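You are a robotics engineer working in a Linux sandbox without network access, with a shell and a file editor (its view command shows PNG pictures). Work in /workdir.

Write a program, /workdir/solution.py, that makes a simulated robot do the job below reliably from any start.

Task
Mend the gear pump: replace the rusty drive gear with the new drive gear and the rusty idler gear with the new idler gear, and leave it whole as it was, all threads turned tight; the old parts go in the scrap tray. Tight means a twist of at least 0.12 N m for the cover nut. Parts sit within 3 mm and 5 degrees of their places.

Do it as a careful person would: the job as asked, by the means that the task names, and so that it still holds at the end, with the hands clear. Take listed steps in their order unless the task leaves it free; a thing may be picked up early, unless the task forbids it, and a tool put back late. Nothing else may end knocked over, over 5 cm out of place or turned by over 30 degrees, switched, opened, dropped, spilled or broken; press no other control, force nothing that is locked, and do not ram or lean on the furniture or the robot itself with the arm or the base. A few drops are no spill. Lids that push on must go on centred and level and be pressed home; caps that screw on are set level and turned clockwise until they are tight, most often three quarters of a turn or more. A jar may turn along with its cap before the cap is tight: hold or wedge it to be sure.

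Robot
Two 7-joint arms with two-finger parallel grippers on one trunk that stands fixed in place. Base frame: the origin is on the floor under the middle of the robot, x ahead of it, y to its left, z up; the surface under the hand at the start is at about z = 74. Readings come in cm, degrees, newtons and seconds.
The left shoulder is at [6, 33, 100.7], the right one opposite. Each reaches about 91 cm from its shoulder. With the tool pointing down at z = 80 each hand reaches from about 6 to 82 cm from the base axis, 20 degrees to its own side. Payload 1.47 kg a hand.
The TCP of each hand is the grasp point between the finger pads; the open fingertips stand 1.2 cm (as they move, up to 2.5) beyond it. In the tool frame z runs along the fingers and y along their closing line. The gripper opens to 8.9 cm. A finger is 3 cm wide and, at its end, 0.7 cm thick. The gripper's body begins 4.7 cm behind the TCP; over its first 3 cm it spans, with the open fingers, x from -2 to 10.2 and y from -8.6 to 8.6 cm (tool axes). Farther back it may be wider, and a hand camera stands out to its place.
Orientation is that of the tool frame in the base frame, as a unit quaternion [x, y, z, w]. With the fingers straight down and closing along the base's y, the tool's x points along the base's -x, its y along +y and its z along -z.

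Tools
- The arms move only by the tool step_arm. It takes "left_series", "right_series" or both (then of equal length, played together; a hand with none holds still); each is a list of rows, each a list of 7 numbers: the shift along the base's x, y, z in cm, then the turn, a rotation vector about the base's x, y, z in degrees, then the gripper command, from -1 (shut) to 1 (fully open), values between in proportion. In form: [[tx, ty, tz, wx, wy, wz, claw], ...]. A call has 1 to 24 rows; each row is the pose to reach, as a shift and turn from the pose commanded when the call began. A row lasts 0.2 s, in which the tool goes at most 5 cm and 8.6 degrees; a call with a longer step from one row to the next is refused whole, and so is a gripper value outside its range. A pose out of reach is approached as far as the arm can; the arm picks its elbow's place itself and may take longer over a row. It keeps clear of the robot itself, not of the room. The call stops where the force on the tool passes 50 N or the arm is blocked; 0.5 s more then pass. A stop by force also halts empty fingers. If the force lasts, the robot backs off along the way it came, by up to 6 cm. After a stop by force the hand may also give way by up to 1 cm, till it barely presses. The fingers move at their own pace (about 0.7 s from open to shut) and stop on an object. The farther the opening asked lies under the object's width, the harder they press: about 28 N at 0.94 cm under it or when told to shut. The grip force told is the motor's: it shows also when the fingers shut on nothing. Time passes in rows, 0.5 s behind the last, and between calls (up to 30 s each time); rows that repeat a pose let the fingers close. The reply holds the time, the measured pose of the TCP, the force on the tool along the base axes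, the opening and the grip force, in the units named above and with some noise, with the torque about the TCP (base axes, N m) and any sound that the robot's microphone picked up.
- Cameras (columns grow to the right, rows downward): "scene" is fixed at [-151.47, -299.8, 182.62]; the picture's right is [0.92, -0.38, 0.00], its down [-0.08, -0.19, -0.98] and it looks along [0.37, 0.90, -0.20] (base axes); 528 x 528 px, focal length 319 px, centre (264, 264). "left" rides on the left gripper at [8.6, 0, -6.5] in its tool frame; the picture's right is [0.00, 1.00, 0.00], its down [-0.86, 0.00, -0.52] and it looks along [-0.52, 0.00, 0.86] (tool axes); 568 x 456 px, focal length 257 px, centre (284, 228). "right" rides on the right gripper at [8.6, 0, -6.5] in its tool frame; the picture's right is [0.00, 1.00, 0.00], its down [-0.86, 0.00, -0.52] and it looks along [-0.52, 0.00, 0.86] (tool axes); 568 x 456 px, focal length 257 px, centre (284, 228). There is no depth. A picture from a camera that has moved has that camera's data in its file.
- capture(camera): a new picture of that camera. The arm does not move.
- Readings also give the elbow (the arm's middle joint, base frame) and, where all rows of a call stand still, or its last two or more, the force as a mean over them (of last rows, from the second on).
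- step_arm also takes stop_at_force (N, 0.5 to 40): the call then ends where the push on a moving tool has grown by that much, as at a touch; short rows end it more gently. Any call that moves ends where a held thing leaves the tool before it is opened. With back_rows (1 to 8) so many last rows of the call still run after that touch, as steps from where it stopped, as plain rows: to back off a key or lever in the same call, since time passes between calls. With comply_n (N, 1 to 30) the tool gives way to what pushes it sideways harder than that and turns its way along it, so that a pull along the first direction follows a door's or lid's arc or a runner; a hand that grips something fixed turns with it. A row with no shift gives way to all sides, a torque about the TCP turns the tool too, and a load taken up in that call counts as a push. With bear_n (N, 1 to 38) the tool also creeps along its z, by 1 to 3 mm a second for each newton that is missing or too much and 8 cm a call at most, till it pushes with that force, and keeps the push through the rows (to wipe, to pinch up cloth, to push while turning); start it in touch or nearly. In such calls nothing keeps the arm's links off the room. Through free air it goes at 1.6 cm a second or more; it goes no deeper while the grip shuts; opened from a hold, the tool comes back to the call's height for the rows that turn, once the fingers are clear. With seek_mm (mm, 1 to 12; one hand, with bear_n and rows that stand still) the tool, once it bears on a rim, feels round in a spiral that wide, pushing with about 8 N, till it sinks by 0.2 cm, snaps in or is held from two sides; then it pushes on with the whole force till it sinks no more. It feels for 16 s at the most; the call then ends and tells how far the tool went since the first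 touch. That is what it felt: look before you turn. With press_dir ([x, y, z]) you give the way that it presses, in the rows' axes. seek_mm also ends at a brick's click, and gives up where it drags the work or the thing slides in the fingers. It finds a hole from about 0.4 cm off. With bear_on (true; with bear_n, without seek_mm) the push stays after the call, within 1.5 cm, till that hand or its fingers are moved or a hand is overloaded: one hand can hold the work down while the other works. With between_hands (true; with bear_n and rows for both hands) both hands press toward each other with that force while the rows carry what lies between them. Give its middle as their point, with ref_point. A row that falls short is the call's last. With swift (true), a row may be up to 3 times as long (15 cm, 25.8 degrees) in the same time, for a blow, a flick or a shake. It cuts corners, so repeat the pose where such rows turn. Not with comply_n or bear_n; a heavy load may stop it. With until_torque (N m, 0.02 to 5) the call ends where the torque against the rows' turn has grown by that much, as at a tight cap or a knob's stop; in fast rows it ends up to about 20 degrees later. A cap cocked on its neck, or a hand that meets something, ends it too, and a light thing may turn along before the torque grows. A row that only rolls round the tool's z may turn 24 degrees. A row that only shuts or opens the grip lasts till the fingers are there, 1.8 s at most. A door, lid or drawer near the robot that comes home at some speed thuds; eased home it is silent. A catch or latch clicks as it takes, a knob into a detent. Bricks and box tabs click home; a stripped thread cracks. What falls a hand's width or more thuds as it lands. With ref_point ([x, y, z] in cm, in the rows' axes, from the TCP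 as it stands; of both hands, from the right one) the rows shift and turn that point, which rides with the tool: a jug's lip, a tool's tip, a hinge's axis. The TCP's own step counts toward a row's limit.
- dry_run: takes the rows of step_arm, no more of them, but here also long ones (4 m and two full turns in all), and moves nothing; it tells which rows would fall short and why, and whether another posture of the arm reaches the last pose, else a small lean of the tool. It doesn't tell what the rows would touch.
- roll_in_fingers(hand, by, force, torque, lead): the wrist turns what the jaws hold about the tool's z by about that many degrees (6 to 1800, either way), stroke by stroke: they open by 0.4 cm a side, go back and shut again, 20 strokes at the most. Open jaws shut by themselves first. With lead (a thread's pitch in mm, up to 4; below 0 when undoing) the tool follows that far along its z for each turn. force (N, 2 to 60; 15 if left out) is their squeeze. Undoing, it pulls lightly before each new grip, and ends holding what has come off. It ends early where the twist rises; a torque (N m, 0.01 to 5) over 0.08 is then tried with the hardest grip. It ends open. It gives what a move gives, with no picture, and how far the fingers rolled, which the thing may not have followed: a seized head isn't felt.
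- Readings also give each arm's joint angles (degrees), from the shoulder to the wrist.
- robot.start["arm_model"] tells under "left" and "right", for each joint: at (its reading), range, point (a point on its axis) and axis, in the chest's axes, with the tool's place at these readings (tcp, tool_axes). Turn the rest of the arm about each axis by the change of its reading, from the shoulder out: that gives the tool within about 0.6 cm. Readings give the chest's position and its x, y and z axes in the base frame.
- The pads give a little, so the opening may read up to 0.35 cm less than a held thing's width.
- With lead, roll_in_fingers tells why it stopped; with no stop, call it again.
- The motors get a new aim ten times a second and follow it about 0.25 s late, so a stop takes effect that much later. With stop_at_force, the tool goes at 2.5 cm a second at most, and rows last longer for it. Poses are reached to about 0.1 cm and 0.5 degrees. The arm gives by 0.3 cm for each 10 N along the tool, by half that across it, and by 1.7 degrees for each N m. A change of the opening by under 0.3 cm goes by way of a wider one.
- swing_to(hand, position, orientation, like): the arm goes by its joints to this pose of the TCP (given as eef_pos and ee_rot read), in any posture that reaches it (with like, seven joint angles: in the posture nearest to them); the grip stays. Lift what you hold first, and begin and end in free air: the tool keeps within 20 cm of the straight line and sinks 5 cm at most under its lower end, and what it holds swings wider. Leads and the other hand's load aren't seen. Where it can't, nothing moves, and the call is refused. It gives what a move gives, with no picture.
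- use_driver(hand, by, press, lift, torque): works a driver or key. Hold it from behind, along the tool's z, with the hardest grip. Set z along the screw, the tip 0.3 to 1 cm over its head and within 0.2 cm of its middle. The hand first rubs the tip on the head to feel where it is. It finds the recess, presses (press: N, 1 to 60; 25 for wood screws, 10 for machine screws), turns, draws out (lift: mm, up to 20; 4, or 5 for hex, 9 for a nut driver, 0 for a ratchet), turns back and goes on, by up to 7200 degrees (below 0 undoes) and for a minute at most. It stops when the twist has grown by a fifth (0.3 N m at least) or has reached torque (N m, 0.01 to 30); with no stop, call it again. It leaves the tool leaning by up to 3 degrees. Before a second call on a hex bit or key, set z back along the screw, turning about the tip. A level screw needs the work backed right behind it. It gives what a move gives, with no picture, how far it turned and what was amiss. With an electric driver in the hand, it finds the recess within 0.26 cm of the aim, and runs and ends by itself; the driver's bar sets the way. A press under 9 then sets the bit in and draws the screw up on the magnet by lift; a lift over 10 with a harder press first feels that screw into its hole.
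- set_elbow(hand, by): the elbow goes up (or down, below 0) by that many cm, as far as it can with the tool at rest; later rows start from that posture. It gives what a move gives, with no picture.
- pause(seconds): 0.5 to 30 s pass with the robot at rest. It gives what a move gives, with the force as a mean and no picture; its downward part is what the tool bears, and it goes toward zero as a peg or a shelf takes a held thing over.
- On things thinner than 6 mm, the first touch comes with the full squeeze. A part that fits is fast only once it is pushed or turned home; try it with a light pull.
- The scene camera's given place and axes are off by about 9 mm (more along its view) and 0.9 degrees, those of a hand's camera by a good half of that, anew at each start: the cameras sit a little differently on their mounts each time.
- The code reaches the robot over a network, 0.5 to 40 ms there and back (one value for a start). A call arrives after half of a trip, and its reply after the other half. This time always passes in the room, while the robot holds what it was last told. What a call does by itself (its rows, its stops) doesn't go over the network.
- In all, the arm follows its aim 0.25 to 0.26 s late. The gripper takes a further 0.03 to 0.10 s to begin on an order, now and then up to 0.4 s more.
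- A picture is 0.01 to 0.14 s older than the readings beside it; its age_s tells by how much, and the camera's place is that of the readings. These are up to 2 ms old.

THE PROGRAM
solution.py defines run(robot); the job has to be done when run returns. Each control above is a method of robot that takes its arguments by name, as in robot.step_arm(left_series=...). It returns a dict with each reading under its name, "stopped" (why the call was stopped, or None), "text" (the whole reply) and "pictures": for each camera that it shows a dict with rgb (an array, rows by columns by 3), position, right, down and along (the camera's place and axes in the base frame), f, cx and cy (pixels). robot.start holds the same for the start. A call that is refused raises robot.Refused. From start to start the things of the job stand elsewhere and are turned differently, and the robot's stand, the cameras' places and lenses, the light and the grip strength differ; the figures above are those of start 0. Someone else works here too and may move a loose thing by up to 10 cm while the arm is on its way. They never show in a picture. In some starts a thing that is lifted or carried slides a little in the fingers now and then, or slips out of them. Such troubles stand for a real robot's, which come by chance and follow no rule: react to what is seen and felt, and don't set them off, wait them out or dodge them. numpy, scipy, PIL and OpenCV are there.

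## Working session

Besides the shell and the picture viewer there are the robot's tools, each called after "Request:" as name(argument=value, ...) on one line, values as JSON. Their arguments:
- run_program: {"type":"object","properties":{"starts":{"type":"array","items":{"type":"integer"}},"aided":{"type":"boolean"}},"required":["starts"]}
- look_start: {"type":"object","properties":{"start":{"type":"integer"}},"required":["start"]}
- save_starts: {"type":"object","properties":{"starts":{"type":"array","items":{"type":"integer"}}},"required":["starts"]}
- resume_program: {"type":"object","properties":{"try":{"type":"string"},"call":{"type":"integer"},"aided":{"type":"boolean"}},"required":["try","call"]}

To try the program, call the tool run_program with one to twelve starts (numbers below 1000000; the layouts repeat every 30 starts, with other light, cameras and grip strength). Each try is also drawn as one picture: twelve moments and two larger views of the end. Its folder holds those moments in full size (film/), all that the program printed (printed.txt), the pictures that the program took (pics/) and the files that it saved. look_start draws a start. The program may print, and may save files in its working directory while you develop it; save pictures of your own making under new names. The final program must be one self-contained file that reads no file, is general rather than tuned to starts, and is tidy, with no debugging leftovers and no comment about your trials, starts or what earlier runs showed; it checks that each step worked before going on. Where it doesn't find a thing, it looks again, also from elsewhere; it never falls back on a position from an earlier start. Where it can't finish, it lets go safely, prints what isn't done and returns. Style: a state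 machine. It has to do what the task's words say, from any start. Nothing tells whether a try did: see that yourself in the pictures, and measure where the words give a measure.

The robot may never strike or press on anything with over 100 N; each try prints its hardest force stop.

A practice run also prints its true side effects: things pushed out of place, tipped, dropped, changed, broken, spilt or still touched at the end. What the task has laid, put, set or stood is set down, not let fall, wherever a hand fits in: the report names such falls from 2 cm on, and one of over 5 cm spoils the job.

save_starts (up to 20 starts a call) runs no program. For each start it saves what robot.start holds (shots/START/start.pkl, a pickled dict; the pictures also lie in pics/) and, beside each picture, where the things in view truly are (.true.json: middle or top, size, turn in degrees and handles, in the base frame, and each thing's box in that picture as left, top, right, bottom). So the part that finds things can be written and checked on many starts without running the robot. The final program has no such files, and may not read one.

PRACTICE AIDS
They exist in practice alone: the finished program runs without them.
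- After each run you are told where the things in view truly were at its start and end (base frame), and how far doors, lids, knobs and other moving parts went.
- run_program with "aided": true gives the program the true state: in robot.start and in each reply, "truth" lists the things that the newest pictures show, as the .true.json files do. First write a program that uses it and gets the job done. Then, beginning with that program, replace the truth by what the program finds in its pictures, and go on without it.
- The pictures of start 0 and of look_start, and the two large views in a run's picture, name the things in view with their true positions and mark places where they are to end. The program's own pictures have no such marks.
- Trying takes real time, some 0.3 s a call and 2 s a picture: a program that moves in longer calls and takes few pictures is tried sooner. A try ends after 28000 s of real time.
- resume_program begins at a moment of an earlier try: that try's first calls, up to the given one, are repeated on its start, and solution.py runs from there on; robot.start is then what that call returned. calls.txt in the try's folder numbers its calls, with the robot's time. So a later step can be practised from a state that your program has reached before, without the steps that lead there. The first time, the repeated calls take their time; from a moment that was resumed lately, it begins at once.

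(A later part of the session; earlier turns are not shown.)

```bash
cd /workdir/dev; cat p4_hand.py p5_scene.py
```

```text
# ------------------------------------------------------------------- motion

DOWN = np.diag([-1.0, 1.0, -1.0])
FULL_OPENING = 8.9
ARM_LENGTH, WRIST_BACK, WRIST_ASIDE = 64.8, 24.7, 7.6
TWIST_LIMIT, LEAN_LIMIT = 150.0, 64.0
ROW_SHIFT, ROW_TURN, ROW_ROLL = 4.5, 8.0, 23.0


class Trouble(Exception):
    """A step did not work out; the state machine looks again and decides what to do."""


def leaning(toward, angle):
    """The rotation vector that points the fingers so many degrees toward a level direction."""
    return np.cross(unit([toward[0], toward[1], 0.0]), Z) * angle


def backed(tool, distance):
    return shifted(tool, -distance * tool[:3, 2])


def lifted(p, height):
    return shifted(p, Z * height)


def shares(count):
    """The ends of so many equal steps from 0 to 1."""
    count = max(1, int(np.ceil(count - 1e-6)))
    return np.arange(1, count + 1) / count


def difference(goal, p):
    """The shift and turn that take a pose to a goal."""
    return np.r_[goal[:3, 3] - p[:3, 3], rotvec(goal @ inv(p))]


def nearest_on_way(poses, tool):
    way = [nudged(a, difference(b, a) * f) for a, b in zip(poses, poses[1:]) for f in (0, *shares(20))]
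    return min(way, key=lambda p: np.linalg.norm(difference(tool, p) * (1, 1, 1, 0.1, 0.1, 0.1)))


@lru_cache(maxsize=None)
def hand_points(opening):
    """Points all over the fingers, the gripper's body, its camera and the wrist, in the tool's frame."""
    mix = shares(4)[:, None, None, None]
    fingers = [(block[:, None] * mix + block[None] * (1 - mix)).reshape(-1, 3) for block in finger_blocks(opening)]
    span = 6.3 + 0.26 * opening
    body = np.mgrid[-2:2:3j, -span:span:11j, -7.7:-4.7:2j].reshape(3, -1).T
    camera = np.mgrid[3:10.4:6j, -2.6:2.6:4j, -10:-4.7:3j].reshape(3, -1).T
    plug = np.mgrid[-5.6:-3:2j, -1.9:1.9:3j, -11.5:-7.8:2j].reshape(3, -1).T
    wrist = np.array([(x, y, z) for x, y in circle(4.8, corners=16) for z in np.arange(-9, -27, -2.5)])
    points = np.vstack([*fingers, body, camera, plug, wrist])
    return points[np.unique(np.round(points / 0.45), axis=0, return_index=True)[1]]


class Hand:
    """One arm with its gripper and camera.

    Its twist is the roll of the tool from the middle of the wrist's range, where the camera
    points away from the shoulder.
    """

    def __init__(self, robot, side, readings):
        self.robot, self.side, self.readings = robot, side, readings
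        self.sign = 1 if side == "left" else -1
        self.shoulder = np.array([6.0, 33.0 * self.sign, 0.0]) + readings["chest position"]
        self.mount = Mount()
        self.aim, self.asked, self.settled = self.tool, self.opening, True
        self.part, self.grip, self.deliveries = None, None, 0
        self.parked, self.adrift, self.view = False, False, None

    def read(self, name):
        return np.array(self.readings[f"{self.side}_{name}"], float)

    @property
    def tool(self):
        return pose(self.read("eef_pos"), Rotation.from_quat(self.read("ee_rot")).as_matrix())

    @property
    def opening(self):
        return float(self.read("opening"))

    @property
    def force(self):
        """The force on the tool, as a mean where the last call gave one."""
        return self.read("mean force" if f"{self.side}_mean force" in self.readings else "contact_force")

    def note(self, reply):
        self.readings.update(reply)

    def check_load(self, way=()):
        """Notice a part that has left the fingers; it will have done so about two rows back along the way."""
        if self.part and self.opening < self.grip.width - 0.6:
            part, self.part, way = self.part, None, [*way, self.tool]
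            row = np.argmin([self.miss(p)[0] for p in way[:-1]] or [0])
            part.pose, part.where = way[max(0, row - 2)] @ part.pose, "lost"
            raise Trouble(f"the {part.name} slipped out of the fingers")

    def rest(self):
        if not self.settled:
            self.note(self.robot.pause(seconds=0.5))
            self.settled = True
            self.check_load()

    def look(self):
        self.rest()
        self.view = View(self.robot.capture(camera=self.side)["pictures"][self.side], self.mount, self.opening)
        return self.view

    def shape(self, opening):
        """Points on the hand and on what it holds, in the tool's frame."""
        if self.part:
            return np.vstack([hand_points(self.grip.width), apply(self.part.pose, self.part.model.corners)])
        return hand_points(round(opening, 1))

    def posed(self, place, twist, lean=(0, 0, 0)):
        """The tool at a place with a twist, leaning from straight down by a level rotation vector."""
        return pose(place, rot(lean) @ rot(Z * (heading(place - self.shoulder) + 180 + twist)) @ DOWN)

    def twist_and_lean(self, tool):
        lean = swing(-Z, tool[:3, 2])
        yaw = heading((lean.T @ tool[:3, :3] @ DOWN)[:, 0])
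        return wrap(yaw - 180 - heading(tool[:3, 3] - self.shoulder)), rotvec(lean)

    def spare_reach(self, tool):
        """How much farther the arm could stretch at this pose."""
        axis, out = tool[:3, 2], tool[:3, 3] - WRIST_BACK * tool[:3, 2] - self.shoulder
        return ARM_LENGTH - np.linalg.norm(out - WRIST_ASIDE * unit(out - (out @ axis) * axis))

    def strain(self, *tools):
        """How awkward it is to go from here to these poses; infinite if they are out of reach."""
        twist, lean = self.twist_and_lean(tools[0])
        spare = min(self.spare_reach(tool) for tool in tools)
        if abs(twist) > TWIST_LIMIT or spare < 0.5 or np.linalg.norm(lean) > LEAN_LIMIT:
            return np.inf
        turn = abs(twist - self.twist_and_lean(self.aim)[0])
        camera_under = max(0.0, -tools[0][2, 0])
        return turn / 300 + (twist / 200) ** 2 + lean @ lean / 40 ** 2 + 3 * camera_under + 0.4 * max(0, 4 - spare)

    def serves(self, place):
        """Whether the hand can work at this pose with its fingers straight down."""
        return flat_distance(place[:3, 3], self.shoulder) < 66

    def path(self, *stations):
        """Poses a row apart along straight lines between stations, with the wrist within its range."""
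        poses = []
        for start, goal in zip(stations, stations[1:]):
            (twist, lean0), (twist1, lean1) = self.twist_and_lean(start), self.twist_and_lean(goal)
            turn, shift = twist1 - twist, goal[:3, 3] - start[:3, 3]
            if np.linalg.norm(rotvec(goal @ inv(start))) < 20:
                turn = wrap(turn)

            def at(share, rolled):
                return self.posed(start[:3, 3] + shift * share, twist + rolled, lean0 + (lean1 - lean0) * share)

            for count in range(len(shares(np.linalg.norm(shift) / ROW_SHIFT)), 99):
                gliding = np.clip(turn, -4.0 * count, 4.0 * count)
                leg = [at(f, gliding * f) for f in (0, *shares(count))]
                if all(np.linalg.norm(rotvec(b @ inv(a))) < ROW_TURN for a, b in zip(leg, leg[1:])):
                    break
            roll, middle = turn - gliding, count // 2
            rolling = [spun(leg[middle], -roll * f) for f in shares(abs(roll) / ROW_ROLL) if roll]
            poses += leg[1:middle + 1] + rolling + [spun(p, -roll) for p in leg[middle + 1:]]
        return poses

    def rows(self, poses, openings=None):
        rows, turn = [], np.zeros(3)
        for p, opening in zip(poses, openings or [self.asked] * len(poses)):
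            short = rotvec(p @ inv(self.aim))
            turn = min(short, short - 360 * unit(short), key=lambda t: np.linalg.norm(t - turn))
            claw = np.clip(2 * opening / FULL_OPENING - 1, -1, 1)
            rows.append([float(v) for v in (*(p[:3, 3] - self.aim[:3, 3]), *turn, claw)])
        return rows

    def miss(self, goal):
        return np.linalg.norm(goal[:3, 3] - self.tool[:3, 3]), np.linalg.norm(rotvec(goal @ inv(self.tool)))

    def send(self, poses, openings=None, **options):
        """Play up to 24 poses as rows; returns why the call was stopped, or None."""
        reply = self.robot.step_arm(**{f"{self.side}_series": self.rows(poses, openings)}, **options)
        self.note(reply)
        self.asked = openings[-1] if openings else self.asked
        way, (off, askew) = [self.aim, *poses], self.miss(poses[-1])
        astray = reply["stopped"] or (off > 0.3 or askew > 0.9 if self.adrift else off > 0.7 or askew > 3)
        if not astray:
            self.aim = poses[-1]
        elif "row's line" in (reply["stopped"] or ""):
            self.aim = nearest_on_way(way, self.tool)
        else:
            self.aim = self.tool
        self.settled = len(poses) > 2 and all(np.allclose(p, poses[-1]) for p in poses[-3:]) and not astray
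        self.parked = False
        self.check_load(way)
        return reply["stopped"]

    def can_follow(self, poses):
        sparse = poses[::-1][::1 + len(poses) // 24][::-1]
        return "every row is in reach" in self.robot.dry_run(**{f"{self.side}_series": self.rows(sparse)})

    def move(self, *stations):
        """Go along straight lines through free air."""
        poses = self.path(self.aim, *stations)
        while poses:
            batch, poses = poses[:24], poses[24:]
            stopped = self.send(batch)
            off, askew = self.miss(batch[-1])
            if stopped or not self.adrift and (off > 0.9 or askew > 4):
                raise Trouble(f"the {self.side} hand fell {off:.1f} cm and {askew:.0f} degrees short ({stopped})")
        self.adrift = False

    def raise_elbow(self):
        """Bring the elbow back up if it has swung out sideways."""
        _, lift, swivel = np.sin(np.radians(self.read("joint angles")[:3]))
        if abs(lift * swivel) > 0.3:
            self.note(self.robot.set_elbow(hand=self.side, by=15))
            self.check_load()

    def untangle(self, goal):
        """Go to a pose high in free air by the joints, into the plain elbow-up posture."""
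        like = [-self.sign * heading(goal[:3, 3] - self.shoulder), 15, 0, 100, 0, 70,
                self.sign * self.twist_and_lean(goal)[0]]
        try:
            self.note(self.robot.swing_to(hand=self.side, position=goal[:3, 3].tolist(), like=[float(j) for j in like],
                                          orientation=Rotation.from_matrix(goal[:3, :3]).as_quat().tolist()))
        except self.robot.Refused:
            return self.move(goal)
        self.aim = goal if self.miss(goal)[0] < 0.7 else self.tool
        self.settled = self.parked = False
        self.check_load()

    def feel(self, goal, force, pace=0.3):
        """Go slowly to a pose, pace cm a row; returns whether something was touched on the way."""
        step = difference(goal, self.aim)
        count = max(np.linalg.norm(step[:3]) / pace, np.linalg.norm(step[3:]) / ROW_TURN)
        poses = [nudged(self.aim, step * f) for f in shares(count)]
        return any(self.send(poses[k:k + 24], stop_at_force=force) for k in range(0, len(poses), 24))

    def seek(self, force):
        """Press the held part down and feel round until it sinks. That leaves the arm's own aim in doubt."""
        self.send([self.aim] * 2, bear_n=force, seek_mm=4, press_dir=[0, 0, -1])
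        self.aim, self.adrift = self.tool, True

    def set_fingers(self, opening):
        self.send([self.aim] * 2, [opening] * 2)

    def take(self, part, grip, lying):
        """Shut the fingers on a part that lies at a pose."""
        self.set_fingers(0.0)
        if abs(self.opening - grip.width) > 0.35:
            found = self.opening
            self.set_fingers(grip.clear)
            raise Trouble(f"the fingers shut to {found:.1f} cm on the {part.name}, not to {grip.width:.1f}")
        left_free_by_pads = difference(inv(self.tool) @ lying, inv(grip.tool)) * (1, 0, 1, 0, 1, 0)
        part.pose, part.where = nudged(inv(grip.tool), left_free_by_pads), "hand"
        self.part, self.grip, self.deliveries = part, grip, 0

    def release(self, where):
        part, self.part = self.part, None
        part.pose, part.where = self.tool @ part.pose, where
        self.set_fingers(self.grip.clear)

# ---------------------------------------------------------------- the scene

CRUISE_Z = 13.5
Grip = namedtuple("Grip", "tool pinch width clear cost mounts")


def make_grip(height, yaw, lean, width, depth, cost=0.0, mounts=True):
    """A grip in a part's frame: the fingertips reach by depth past a point on the part's axis."""
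    tool = backed(pose(Z * height, rot(Z * yaw) @ rot(Y * lean) @ DOWN), fingertip(width) - depth)
    return Grip(tool, Z * height, width, width + 1.5, cost, mounts)


@lru_cache(maxsize=None)
def grips(kind):
    """The ways to hold a part. After one that doesn't let it be mounted, it is set down and gripped anew."""
    if kind in ("plate", "cover"):
        return [make_grip(height, yaw, 0, FLANGE_W, 0, cost)
                for yaw in (90, 270) for height, cost in ((0.17, 0.0), (0.45, 4.0))]
    if kind == "nut":
        by_top = [make_grip(0.35 + np.sin(np.radians(abs(lean))), yaw, lean, NUT_FLATS, 0, abs(lean) / 8)
                  for yaw in range(0, 360, 60) for lean in range(-30, 31, 15)]
        across = [make_grip(1.7, yaw, lean, 1.85, 0.62, 6.0, False) for yaw in range(30, 360, 60) for lean in (-75, 75)]
        return by_top + across
    floor = TEETH_H / 2 + (0.5 if kind == "drive" else 0.3)
    by_top = [make_grip(floor + np.abs(compass(lean)) @ (0.8, 1.2, 0), yaw, lean, 2 * SHAFT_R, 0.8, abs(lean) / 20)
              for yaw in range(0, 360, 15) for lean in range(-45, 46, 15)]
    across = [make_grip(height, yaw, side * lean, width, depth, cost + abs(lean - 90) / 40, False)
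              for height, width, depth, cost in ((-0.3, 4.0, 1.2, 1.0), (-2.6, 2 * SHAFT_R, 0.9, 2.5))
              for yaw in range(15, 360, 30) for lean in range(75, 121, 15) for side in (1, -1)]
    return by_top + across


class Part:
    """A loose part. Its pose is in the base frame, or in the tool's frame while a hand holds it.

    It is in one of these: pump, stud (a nut not yet tight), bench (set aside), tray, loose, hand or lost.
    """

    def __init__(self, name, kind, seat, fitted=True):
        self.name, self.kind, self.model, self.seat = name, kind, MODELS[kind], seat
        self.pose, self.where = (seat, "pump") if fitted else (None, "lost")
        self.is_gear, self.is_flat = kind in GEAR_TOP, kind in ("plate", "cover")
        self.is_rusty = self.is_gear and fitted
        self.least_agreement = 0.29 if self.is_gear else 0.35 if self.is_flat else 0.4

    def spins(self, place):
        """A pose turned about the part's axis in small steps: through a tooth, a face, or a few degrees."""
        step = 5 if self.is_gear else 2 if self.is_flat else 10
        return [spun(place, step * k) for k in (0, 1, -1, 2, -2, 3)]

    def turns(self, tilt):
        """The ways to hold the part with its axis so far from upright, when the tool only pitches and yaws."""
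        level = DOWN @ self.pose[:3, :3]
        ways = [swing(level[:, 2], rot(Y * angle) @ Z) @ level for angle in {tilt, -tilt}]
        ways = [way for way in ways if angle_between(way @ self.pose[2, :3], -Z) < LEAN_LIMIT]
        return [rot(Z * yaw) @ way for way in ways for yaw in range(0, 360, 30)]


class Scene:
    """What is known of the bench and the things on it."""
    NEAR = 2.0

    def __init__(self):
        self.level = 74.0
        self.pump, self.fixtures, self.parts, self.bare, self.inland = None, {}, [], None, None

    def set_pump(self, pump):
        """Lay out the parts of the closed pump, and the two new gears that are yet to be found."""
        self.pump, self.level = pump, pump[2, 3]
        self.nuts = [Part("cover nut", "nut", pump @ pose((0, y, LID_Z))) for y in (STUD_Y, -STUD_Y)]
        self.cover = Part("pump cover", "cover", pump @ pose(Z * (DECK_Z + PLATE_H)))
        self.plate = Part("wear plate", "plate", pump @ pose(Z * DECK_Z))
        seats = {"drive": pump @ pose((0, BORE_Y, DECK_Z - TEETH_H / 2)),
                 "idler": pump @ pose((0, -BORE_Y, DECK_Z - TEETH_H / 2), rot(Z * 15))}
        self.rusty = [Part(f"rusty {kind} gear", kind, seat) for kind, seat in seats.items()]
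        self.new = [Part(f"new {kind} gear", kind, seat, fitted=False) for kind, seat in seats.items()]
        self.parts = [*self.nuts, self.cover, self.plate, *self.rusty, *self.new]

    def placed(self, without=None):
        return [p for p in self.parts if p is not without and p.where not in ("hand", "lost")]

    def things(self, without=None):
        """The model and pose of all that stands on the bench."""
        return ([(MODELS["body"], self.pump)] * (self.pump is not None)
                + [(MODELS[name], where) for name, where in self.fixtures.items()]
                + [(p.model, p.pose) for p in self.placed(without)])

    def gaps(self, shape, tools):
        """How near a shape comes to the bench and to each thing, over some poses of the tool."""
        points = np.vstack([apply(tool, shape) for tool in tools])
        return np.array([min(points[:, 2].min() - self.level, self.NEAR)]
                        + [model.gap(apply(inv(where), points), self.NEAR) for model, where in self.things()])

    def crowding(self, shape, tools):
        """A cost for coming near things; infinite for touching one."""
        gaps = self.gaps(shape, tools)
        return np.inf if gaps.min() < 0.08 else (0.5 / (gaps + 0.25) - 0.5 / (self.NEAR + 0.25)).sum()

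    def rise_to_cruise(self, shape, tool):
        """How far the tool has to go up to be over all that stands on the bench, but for the leaflet."""
        return max(0.0, self.level + CRUISE_Z - apply(tool, shape)[:, 2].min())

    def over_pump(self, spot, margin=0.0):
        return bool((np.abs(apply(inv(self.pump), spot)[:2]) < np.add((5.0, 8.5), margin)).all())

    def room_in_tray(self, points):
        """How far the points are inside the tray's walls."""
        return ((6.1, 8.6) - np.abs(apply(inv(self.fixtures["tray"]), points)[:, :2]).max(0)).min()

    def floors(self, spot, radius):
        """The heights of the level surfaces near a spot, on which a fallen part may lie."""
        heights = [0.0]
        if self.over_pump(spot, radius):
            heights += [1.0, DECK_Z + PLATE_H * (self.plate.where == "pump") + COVER_H * (self.cover.where == "pump")]
        for name, height in (("tray", TRAY_FLOOR), ("rack", 3.5)):
            if MODELS[name].gap(apply(inv(self.fixtures[name]), [spot + Z * 0.2]), radius) < radius / 2:
                heights.append(height)
        return heights

    def whereabouts(self, part):
        """What it means for the job that a part has been found in its present pose."""
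        off = inv(part.seat) @ part.pose
        if np.hypot(*off[:2, 3]) < 0.45 and off[2, 2] > 0.99 and off[2, 3] < (1.15 if part.kind == "nut" else 0.4):
            return "stud" if part.kind == "nut" else "pump"
        inside = self.room_in_tray(apply(part.pose, part.model.corners)) > -0.3
        return "tray" if part.is_rusty and inside else "loose"

    def seats(self, part):
        """The poses in which a part fits. An idler's teeth have to go between those of the drive gear."""
        if part.is_flat:
            return [part.seat]
        mesh = -heading(self.new[0].pose[:3, 0]) + heading(self.pump[:3, 0]) if part.kind == "idler" else 0.0
        return [spun(part.seat, mesh + angle) for angle in range(0, 360, 30)]

    def free_places(self, part, turn, shoulders):
        """The best few poses with this turn for a part on bare bench within reach, each with a cost."""
        grid, free = bench_grid(self.level), (self.bare > 0).astype(np.uint8)
        for model, where in self.things():
            cv2.fillConvexPoly(free, hull(bench_cells(apply(where, model.corners))[:, ::-1]).astype(np.int32), 0)
        for gear in self.placed():
            if gear.is_gear and gear.where == "loose":
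                free[np.linalg.norm((grid - gear.pose[:3, 3])[..., :2], axis=2) < (4 if gear.pose[2, 2] > 0.9 else 7)] = 0
        clear = 0.5 * ndimage.distance_transform_edt(free)
        roomy = clear[::3, ::3] > 2.5
        spots, inland = grid[::3, ::3][roomy], self.inland[::3, ::3][roomy]
        cells = bench_cells(spots[:, None] + part.model.corners @ turn.T)
        room = clear[cells[..., 0], cells[..., 1]].min(1)
        reach = np.array([np.linalg.norm((spots - shoulder)[:, :2], axis=1) for shoulder in shoulders])
        costs = (np.linalg.norm(spots - self.pump[:3, 3], axis=1) / 8 - room.clip(0, 6 if part.is_flat else 8)
                 + (reach.max(0) - 55).clip(0) / 3 + (36 - reach.min(0)).clip(0) / 2
                 + (20 - inland).clip(0) / (10 if part.is_flat else 3))
        return [(costs[k], resting(part.model, turn, spots[k])) for k in np.argsort(costs)
                if room[k] > 2.5 and reach[:, k].max() < 65][:12:4]

    def tray_places(self, gear, turn):
        """The best few poses with this turn for a gear on the tray's floor, each with a cost.

        The first gear leaves room for the second.
        """
        tray, places = self.fixtures["tray"], []
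        near = [p for p in self.placed() if flat_distance(p.pose[:3, 3], tray[:3, 3]) < 15]
        floor = np.array([(x, y, TRAY_FLOOR) for x in np.arange(-3, 3.1, 1.5) for y in np.arange(-5.6, 5.7, 1.4)])
        for spot in apply(tray, floor):
            place = resting(gear.model, turn, spot)
            fallen = np.vstack([apply(p, gear.model.corners) for p in (place, laid_flat(place))])
            walls = self.room_in_tray(fallen)
            if walls > 0.4:
                room = min([walls] + [p.model.gap(apply(inv(p.pose), fallen), 4) - 0.3 for p in near])
                apart = np.linalg.norm(apply(tray, floor)[:, None, :2] - fallen[:, :2], axis=2).min(1)
                left = np.minimum(apart, ((6.1, 8.6) - np.abs(floor[:, :2])).min(1)).max()
                selfish = 3 * max(0.0, 4.2 - left) * all(p.where != "tray" for p in near)
                places.append((1 / max(room, 0.2) + 4 * max(0.0, 0.2 - room) + selfish, place))
        return sorted(places, key=lambda p: p[0])[:2]


def laid_flat(place):
    return pose(place[:3, 3], swing(place[:3, 2], place[:3, 2] * (1, 1, 0)) @ place[:3, :3])
```

```bash
cd /workdir/dev; sed -n 1,330p p6_job.py
```

```text
# -------------------------------------------------------- the state machine

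TIGHT = 0.12
FIRST_TOUCH = {"drive": 2.9, "idler": 2.9, "plate": 4.6, "cover": 3.8, "nut": 1.4}
THREAD_START = 0.95


class Repair:
    """Each state is a method that does one step, checks it and returns the next state."""
    SEEN = 0.35
    PATIENCE = 8

    def __init__(self, robot):
        self.robot, self.scene = robot, Scene()
        readings = dict(robot.start)
        self.hands = self.left, self.right = [Hand(robot, side, readings) for side in ("left", "right")]
        self.views = [View(readings["pictures"][hand.side], hand.mount, hand.opening) for hand in self.hands]
        self.jobs, self.skipped, self.setbacks = None, [], 0
        self.dice = np.random.default_rng(0)

    def run(self, state):
        while state:
            try:
                state = state()
            except Exception as trouble:
                print(f"In {state.__name__}: {trouble}")
                self.setbacks += 1
                state = self.recover if self.setbacks <= self.PATIENCE else self.finish

    @property
    def part(self):
        return self.jobs[0][0]

    @property
    def goal(self):
        return self.jobs[0][1]

    @property
    def holder(self):
        return next((hand for hand in self.hands if hand.part), None)

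    def other(self, hand):
        return self.right if hand is self.left else self.left

    # -- getting about

    def go(self, hand, goal, then=()):
        """Travel to a pose by the lowest clear way; returns whether there is one."""
        scene, shape = self.scene, hand.shape(FULL_OPENING)
        needed = scene.gaps(shape, [hand.aim, goal]).clip(None, 1.8) - 0.2
        near = flat_distance(hand.aim[:3, 3], goal[:3, 3]) < 3 and np.linalg.norm(rotvec(goal @ inv(hand.aim))) < 10
        routes = [[]] if near else []
        for extra, pull in ((0, 0), (4, 0), (2, 6), (9, 3), (7, 12), (16, 16)):
            tops = [lifted(p, scene.rise_to_cruise(shape, p)) for p in (hand.aim, goal)]
            overs = [shifted(p, Z * extra + pull * unit((hand.shoulder - p[:3, 3]) * (1, 1, 0))) for p in tops]
            routes.append([tops[0], *overs, tops[1]])
        for route in routes:
            stations = [hand.aim, *route, goal]
            stations = [b for a, b in zip(stations, stations[1:]) if not np.allclose(a, b)] or [goal]
            poses = hand.path(hand.aim, *stations)
            if (scene.gaps(shape, poses) >= needed).all() and hand.can_follow(poses + hand.path(goal, *then)):
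                hand.asked = hand.asked if hand.part else FULL_OPENING
                hand.move(*stations)
                hand.raise_elbow()
                return True
        return False

    def approach(self, options):
        """Take the cheapest of some (cost, hand, hover pose, final pose, note) that can be reached.

        After repeated setbacks the choice is shuffled. The hand ends at the hover pose; returns it and the note.
        """
        shuffle = 0.7 * max(0, self.setbacks - 1)
        options = sorted((o for o in options if np.isfinite(o[0])), key=lambda o: o[0] + shuffle * self.dice.random())
        for fresh in (False, True):
            for hand in dict.fromkeys(o[1] for o in options):
                self.park(self.other(hand))
                if fresh:
                    self.park(hand, afresh=True)
                for _, _, hover, final, note in [o for o in options if o[1] is hand][:8]:
                    if self.go(hand, hover, then=[final]):
                        return hand, note
        raise Trouble("no hand has a clear way there")

    def park(self, hand, afresh=False):
        """Take a hand out of the other's way, and sort out its posture if that has gone askew."""
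        goal = hand.posed(np.array([42.0, 48.0 * hand.sign, self.scene.level + 31]), 0)
        high = hand.aim[2, 3] > goal[2, 3]
        if not hand.parked and not (afresh and high) and not self.go(hand, goal):
            hand.move(lifted(hand.aim, max(0.0, goal[2, 3] - hand.aim[2, 3])))
            afresh = True
        if afresh or abs(hand.read("joint angles")[2]) > 45:
            hand.untangle(goal)
        hand.parked = True

    def withdraw(self, hand):
        """Go straight up, away from whatever the fingers have been at. A load that is stuck stays behind."""
        rise = min(7.0, self.scene.rise_to_cruise(hand.shape(hand.asked), hand.aim))
        top = lifted(hand.aim, rise)
        if rise > 0.1 and hand.part and hand.feel(top, 15, pace=0.5):
            hand.release("lost")
        if rise > 0.1 and not hand.part:
            hand.move(top)

    def nearest_hand(self, spot):
        return min(self.hands, key=lambda h: flat_distance(spot, h.shoulder) - 12 * (h is self.left) + 5 * h.parked)

    # -- looking

    def peer(self, hand, target, distance, count):
        """Pictures of a point from different sides."""
        views, shape = [], hand.shape(FULL_OPENING)
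        tools = [backed(hand.posed(target, twist, leaning(target - hand.shoulder, lean)), distance + farther)
                 for twist in range(-135, 136, 30) for lean in (0, 15, 30) for farther in (0, 6)]
        costs = [self.scene.crowding(shape, [tool]) + np.linalg.norm(tool[:3, 3] - target) / 2 for tool in tools]
        for _ in range(count):
            sides = [view.camera[:3, 3] - target for view in views]
            apart = [min([40] + [angle_between((t @ CAMERA)[:3, 3] - target, side) for side in sides]) for t in tools]
            self.approach([(cost + hand.strain(t) - a / 5, hand, t, t, None) for cost, t, a in zip(costs, tools, apart)])
            views.append(hand.look())
        return views

    def overview(self, hand, x, y, twist=-140):
        """A picture from high over a point of the bench; the usual twist looks away from the robot."""
        tools = [hand.posed(np.array([x - back, y, self.scene.level + 28]), twist * hand.sign) for back in (0, 5, 10)]
        self.approach([(20 * k, hand, tool, tool, None) for k, tool in enumerate(tools)])
        return hand.look()

    def sweep(self):
        """Pictures of the whole bench, from places that differ from one try to the next."""
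        shift = 3.0 * (self.setbacks % 3)
        return [self.overview(hand, x + shift, y * hand.sign, twist)
                for hand in self.hands for x, y, twist in ((42, 25, -140), (42, 0, -140), (46, 12, 0))]

    def confirm(self, part, place, score):
        if score < part.least_agreement:
            part.where = "lost"
            raise Trouble(f"the {part.name} is not where it was")
        part.pose = place

    def sight(self, hand, part):
        """Check in a new picture that a loose part is where it is thought to be, and note just how it lies."""
        views, others = [hand.look()], self.scene.things(without=part)
        starts = [part.pose] + search(part.model, views, part.spins(part.pose), 1.2, 0.1, 1.5, others)[:2]
        self.confirm(part, *best_fit(part.model, views, starts, LEVEL, others))

    def fit_on_seat(self, views, part, near):
        starts = [lifted(place, height) for height in (0, -0.4, 0.4) for place in part.spins(near)]
        return best_fit(part.model, views, starts, SEATED, self.scene.things(without=part))

    def sight_fitted(self, hand, part):
        """Check in a new picture that a part is in line with its seat; returns how high over it."""
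        self.confirm(part, *self.fit_on_seat([hand.look()], part, part.pose))
        height = max(0.0, part.pose[2, 3] - part.seat[2, 3])
        part.pose = pose(part.seat[:3, 3] + Z * height, rot(Z * heading(part.pose[:3, 0])))
        return height

    def load_has_slid(self, hand):
        """Check in a new picture how the held part lies in the fingers."""
        view, part = hand.look(), hand.part
        pinch = pose(apply(part.pose, hand.grip.pinch))
        pitched = [view.tool @ pinch @ pose(turn=rot(Y * a)) @ inv(pinch) @ part.pose for a in range(-28, 29, 7)]
        rough = search(part.model, [view], pitched, 1.5, 0.12, 1.5, plane=view.tool[:3, (0, 2)].T)[:3]
        spin = 0.5 + 6 * np.abs(part.pose[:3, 2]) * part.is_gear
        place, score = best_fit(part.model, [view], [part.pose] + [inv(view.tool) @ p for p in rough],
                                (0.5, 0.03, 0.5, spin[0], 10.0, spin[2]), held=True)
        ends = [Z * z for z in (part.model.corners[:, 2].min(), 0)] if part.is_gear else part.model.corners
        slid = score >= self.SEEN and np.linalg.norm(apply(place, ends) - apply(part.pose, ends), axis=1).max() > 0.33
        if slid:
            part.pose = place
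        return slid

    def tray_has_moved(self, hand):
        """Check in the hand's last picture where the tray stands; if that is in doubt, look with a free hand."""
        scene, model, old = self.scene, MODELS["tray"], self.scene.fixtures["tray"]
        tray, score = fit(model, [hand.view], old, LEVEL, (4, 3, 2, 2))
        elsewhere, rival = home_in(model, [hand.view], [spun(old, a) for a in range(-27, 28, 9)], 12)
        if score < self.SEEN or rival > score + 0.05 and flat_distance(elsewhere[:3, 3], tray[:3, 3]) > 0.7:
            views = self.peer(self.other(hand) if hand.part else hand, old[:3, 3], 22, 2)
            tray, score = find_fixture("tray", views, old[:3, 3], 16)
            if score < 0.25:
                raise Trouble("the scrap tray is not to be seen")
            tray = spun(tray, 180 * (tray[:3, 0] @ old[:3, 0] < 0))
        for part in scene.parts:
            if part.where == "tray":
                part.pose = tray @ inv(old) @ part.pose
        scene.fixtures["tray"] = tray
        return np.abs(apply(tray, model.corners) - apply(old, model.corners)).max() > 0.8

    def candidates(self, views, part, spot, radius):
        """The (kind, pose, agreement) of what looks most like the part on each surface near a spot."""
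        scene, others = self.scene, self.scene.things()
        for height in scene.floors(spot, radius) if self.jobs else [0.0]:
            if part.is_gear:
                yield find_gear(views, spot + Z * height, radius, others)
            elif part.kind == "nut":
                yield part.kind, *find_nut(views, spot + Z * height, radius, others)
            elif height == 0:
                yield part.kind, *find_flat(part.model, views, spot, radius + 8, others)
        if self.jobs and scene.over_pump(spot, radius):
            for height in (0, 0.7, 1.4) if part.kind == "nut" else (0,):
                yield part.kind, *self.fit_on_seat(views, part, lifted(part.seat, height))
            if part.kind != "nut":
                yield part.kind, *find_cocked(part.model, views, [spun(part.seat, a) for a in (-10, 0, 10)], others)

    def examine(self, spot, radius, wanted):
        """Look closely round a spot on the bench; returns whether one of the wanted parts is there."""
        scene = self.scene
        height = 7 if self.jobs and scene.over_pump(spot) else 4
        views = self.peer(self.nearest_hand(spot), spot + Z * height, 9 + radius, 3)
        self.views += views
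        for kind, place, score in sorted(self.candidates(views, wanted[0], spot, radius), key=lambda c: -c[2]):
            part = next((p for p in wanted if p.kind == kind), None)
            if part and self.is_part(views, part, place, score):
                if part.kind == "cover":
                    place = spun(place, 180 * (not seal_is_at_drive_end(views, place)))
                elif part.kind == "plate":
                    place = spun(place, 180 * (place[:3, 0] @ part.pose[:3, 0] < 0))
                part.pose = place
                part.where = scene.whereabouts(part)
                return True
        return False

    def is_part(self, views, part, place, score):
        """Whether what shows at this pose is the part, and not its twin or chance edges on the pump."""
        scene = self.scene
        taken = any((np.abs((place - p.pose)[:3, 3]) < (0.7, 0.7, 0.4)).all() for p in scene.placed())
        least = 0.45 if scene.over_pump(place[:3, 3]) else part.least_agreement
        if taken or score < least - 0.02 * min(self.setbacks, 4):
            return False
        return not (part.is_gear and self.jobs) or looks_rusty(views, place) == part.is_rusty

    def clues(self, part):
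        """Spots where a lost part may be, with radii; each is worked out only when those before have failed."""
        scene = self.scene
        last = np.r_[part.pose[:2, 3], scene.level]

        def suspects(views):
            if part.is_flat:
                spots = [spot_flat(part.model, views, last, 35, scene.things())[:3, 3]]
            else:
                spots = strangers(views, scene.things(), scene.level, scene.inland)[:6]
            return [(spot, 2.5) for spot in sorted(spots, key=lambda s: flat_distance(s, last)) if self.within_reach(spot)]

        yield last, 4.0
        yield from suspects(self.views[-3:])[:3]
        yield from sorted(((p[:3, 3], 8.0) for p in (scene.pump, scene.fixtures["tray"])),
                          key=lambda clue: flat_distance(clue[0], last))
        yield from suspects(self.sweep())

    def within_reach(self, spot):
        return min(flat_distance(spot, hand.shoulder) for hand in self.hands) < 78

    # -- states: finding things

    def find_pump(self):
        scene = self.scene
        found = [f for view in self.views for f in find_pump(view, scene.level)]
        for hand in self.hands:
            self.park(hand, afresh=True)
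        if max([0] + [score for _, score in found]) < 0.62 or self.setbacks:
            self.views = self.sweep()
            found = [f for view in self.views for f in find_pump(view, scene.level)]
        if not found:
            raise Trouble("the pump is not to be seen")
        scene.set_pump(max(found, key=lambda f: f[1])[0])
        return self.calibrate

    def calibrate(self):
        """Work out how each camera sits, and where exactly the pump stands."""
        scene = self.scene
        for hand in (self.right, self.left):
            x, y, _ = middle = scene.pump[:3, 3]
            wide = self.overview(hand, x - 6, y + 16 * hand.sign)
            views = self.peer(hand, middle + Z * 7, 12, 4) + [wide]
            pump, score = calibrate(views, scene.pump)
            if score < 0.5:
                raise Trouble(f"the {hand.side} camera's pictures don't agree with the pump")
            hand.mount.known = True
            scene.set_pump(pump)
            self.views = [wide] + self.views + views[:-1]
        return self.survey

    def survey(self):
        """Find the tray, the rack, the leaflet, the free bench and the new gears."""
        scene = self.scene
        if self.setbacks:
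            self.views = self.sweep() + self.views[:4]
        for name, offset in (("tray", -5 * Y), ("rack", -5 * Y), ("leaflet", 22 * X)):
            scene.fixtures[name], score = find_fixture(name, self.views[:6 if self.setbacks else 4],
                                                       scene.pump[:3, 3] + offset, 36)
            if name == "tray" and score < 0.25:
                raise Trouble("the scrap tray is not to be seen")
        scene.bare = bare_bench(self.views, scene.level)
        scene.inland = inland(scene.bare)
        spots = [s for s in strangers(self.views, scene.things(), scene.level, scene.inland) if self.within_reach(s)][:6]
        for spot in sorted(spots[:2], key=lambda s: self.nearest_hand(s).parked) + spots[2:]:
            wanted = [gear for gear in scene.new if gear.where == "lost"]
            if wanted and all(flat_distance(spot, g.pose[:3, 3]) > 4 for g in scene.new if g not in wanted):
                self.examine(spot, 2.5, wanted)
        if any(gear.where == "lost" for gear in scene.new):
            raise Trouble("a new gear is not to be seen")
        for name in ("tray", "rack"):
            scene.fixtures[name], _ = fit(MODELS[name], self.views, scene.fixtures[name], LEVEL, (3, 2, 2))
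        self.jobs = ([(part, "bench") for part in (*scene.nuts, scene.cover, scene.plate)]
                     + [(gear, "tray") for gear in scene.rusty]
                     + [(part, "pump") for part in (*scene.new, scene.plate, scene.cover, *scene.nuts)])
        self.setbacks = 0
        return self.choose

    def hunt(self):
        """Find a part that has been moved or dropped: first round its last place, then all over the bench."""
        part, self.views = self.part, []
        if any(self.examine(spot, radius, [part]) for spot, radius in self.clues(part)):
            return self.choose
        if self.goal == "tray" and self.setbacks > 1:
            self.skipped.append(self.jobs.pop(0))
            return self.choose
        raise Trouble(f"the {part.name} is not to be seen")

    # -- states: the work

    def choose(self):
        """Decide the next step from where the part in question is, and where it has to go."""
        while self.jobs and self.part.where == self.goal:
            self.jobs.pop(0)
            self.setbacks = 0
        if not self.jobs:
            return self.finish
```

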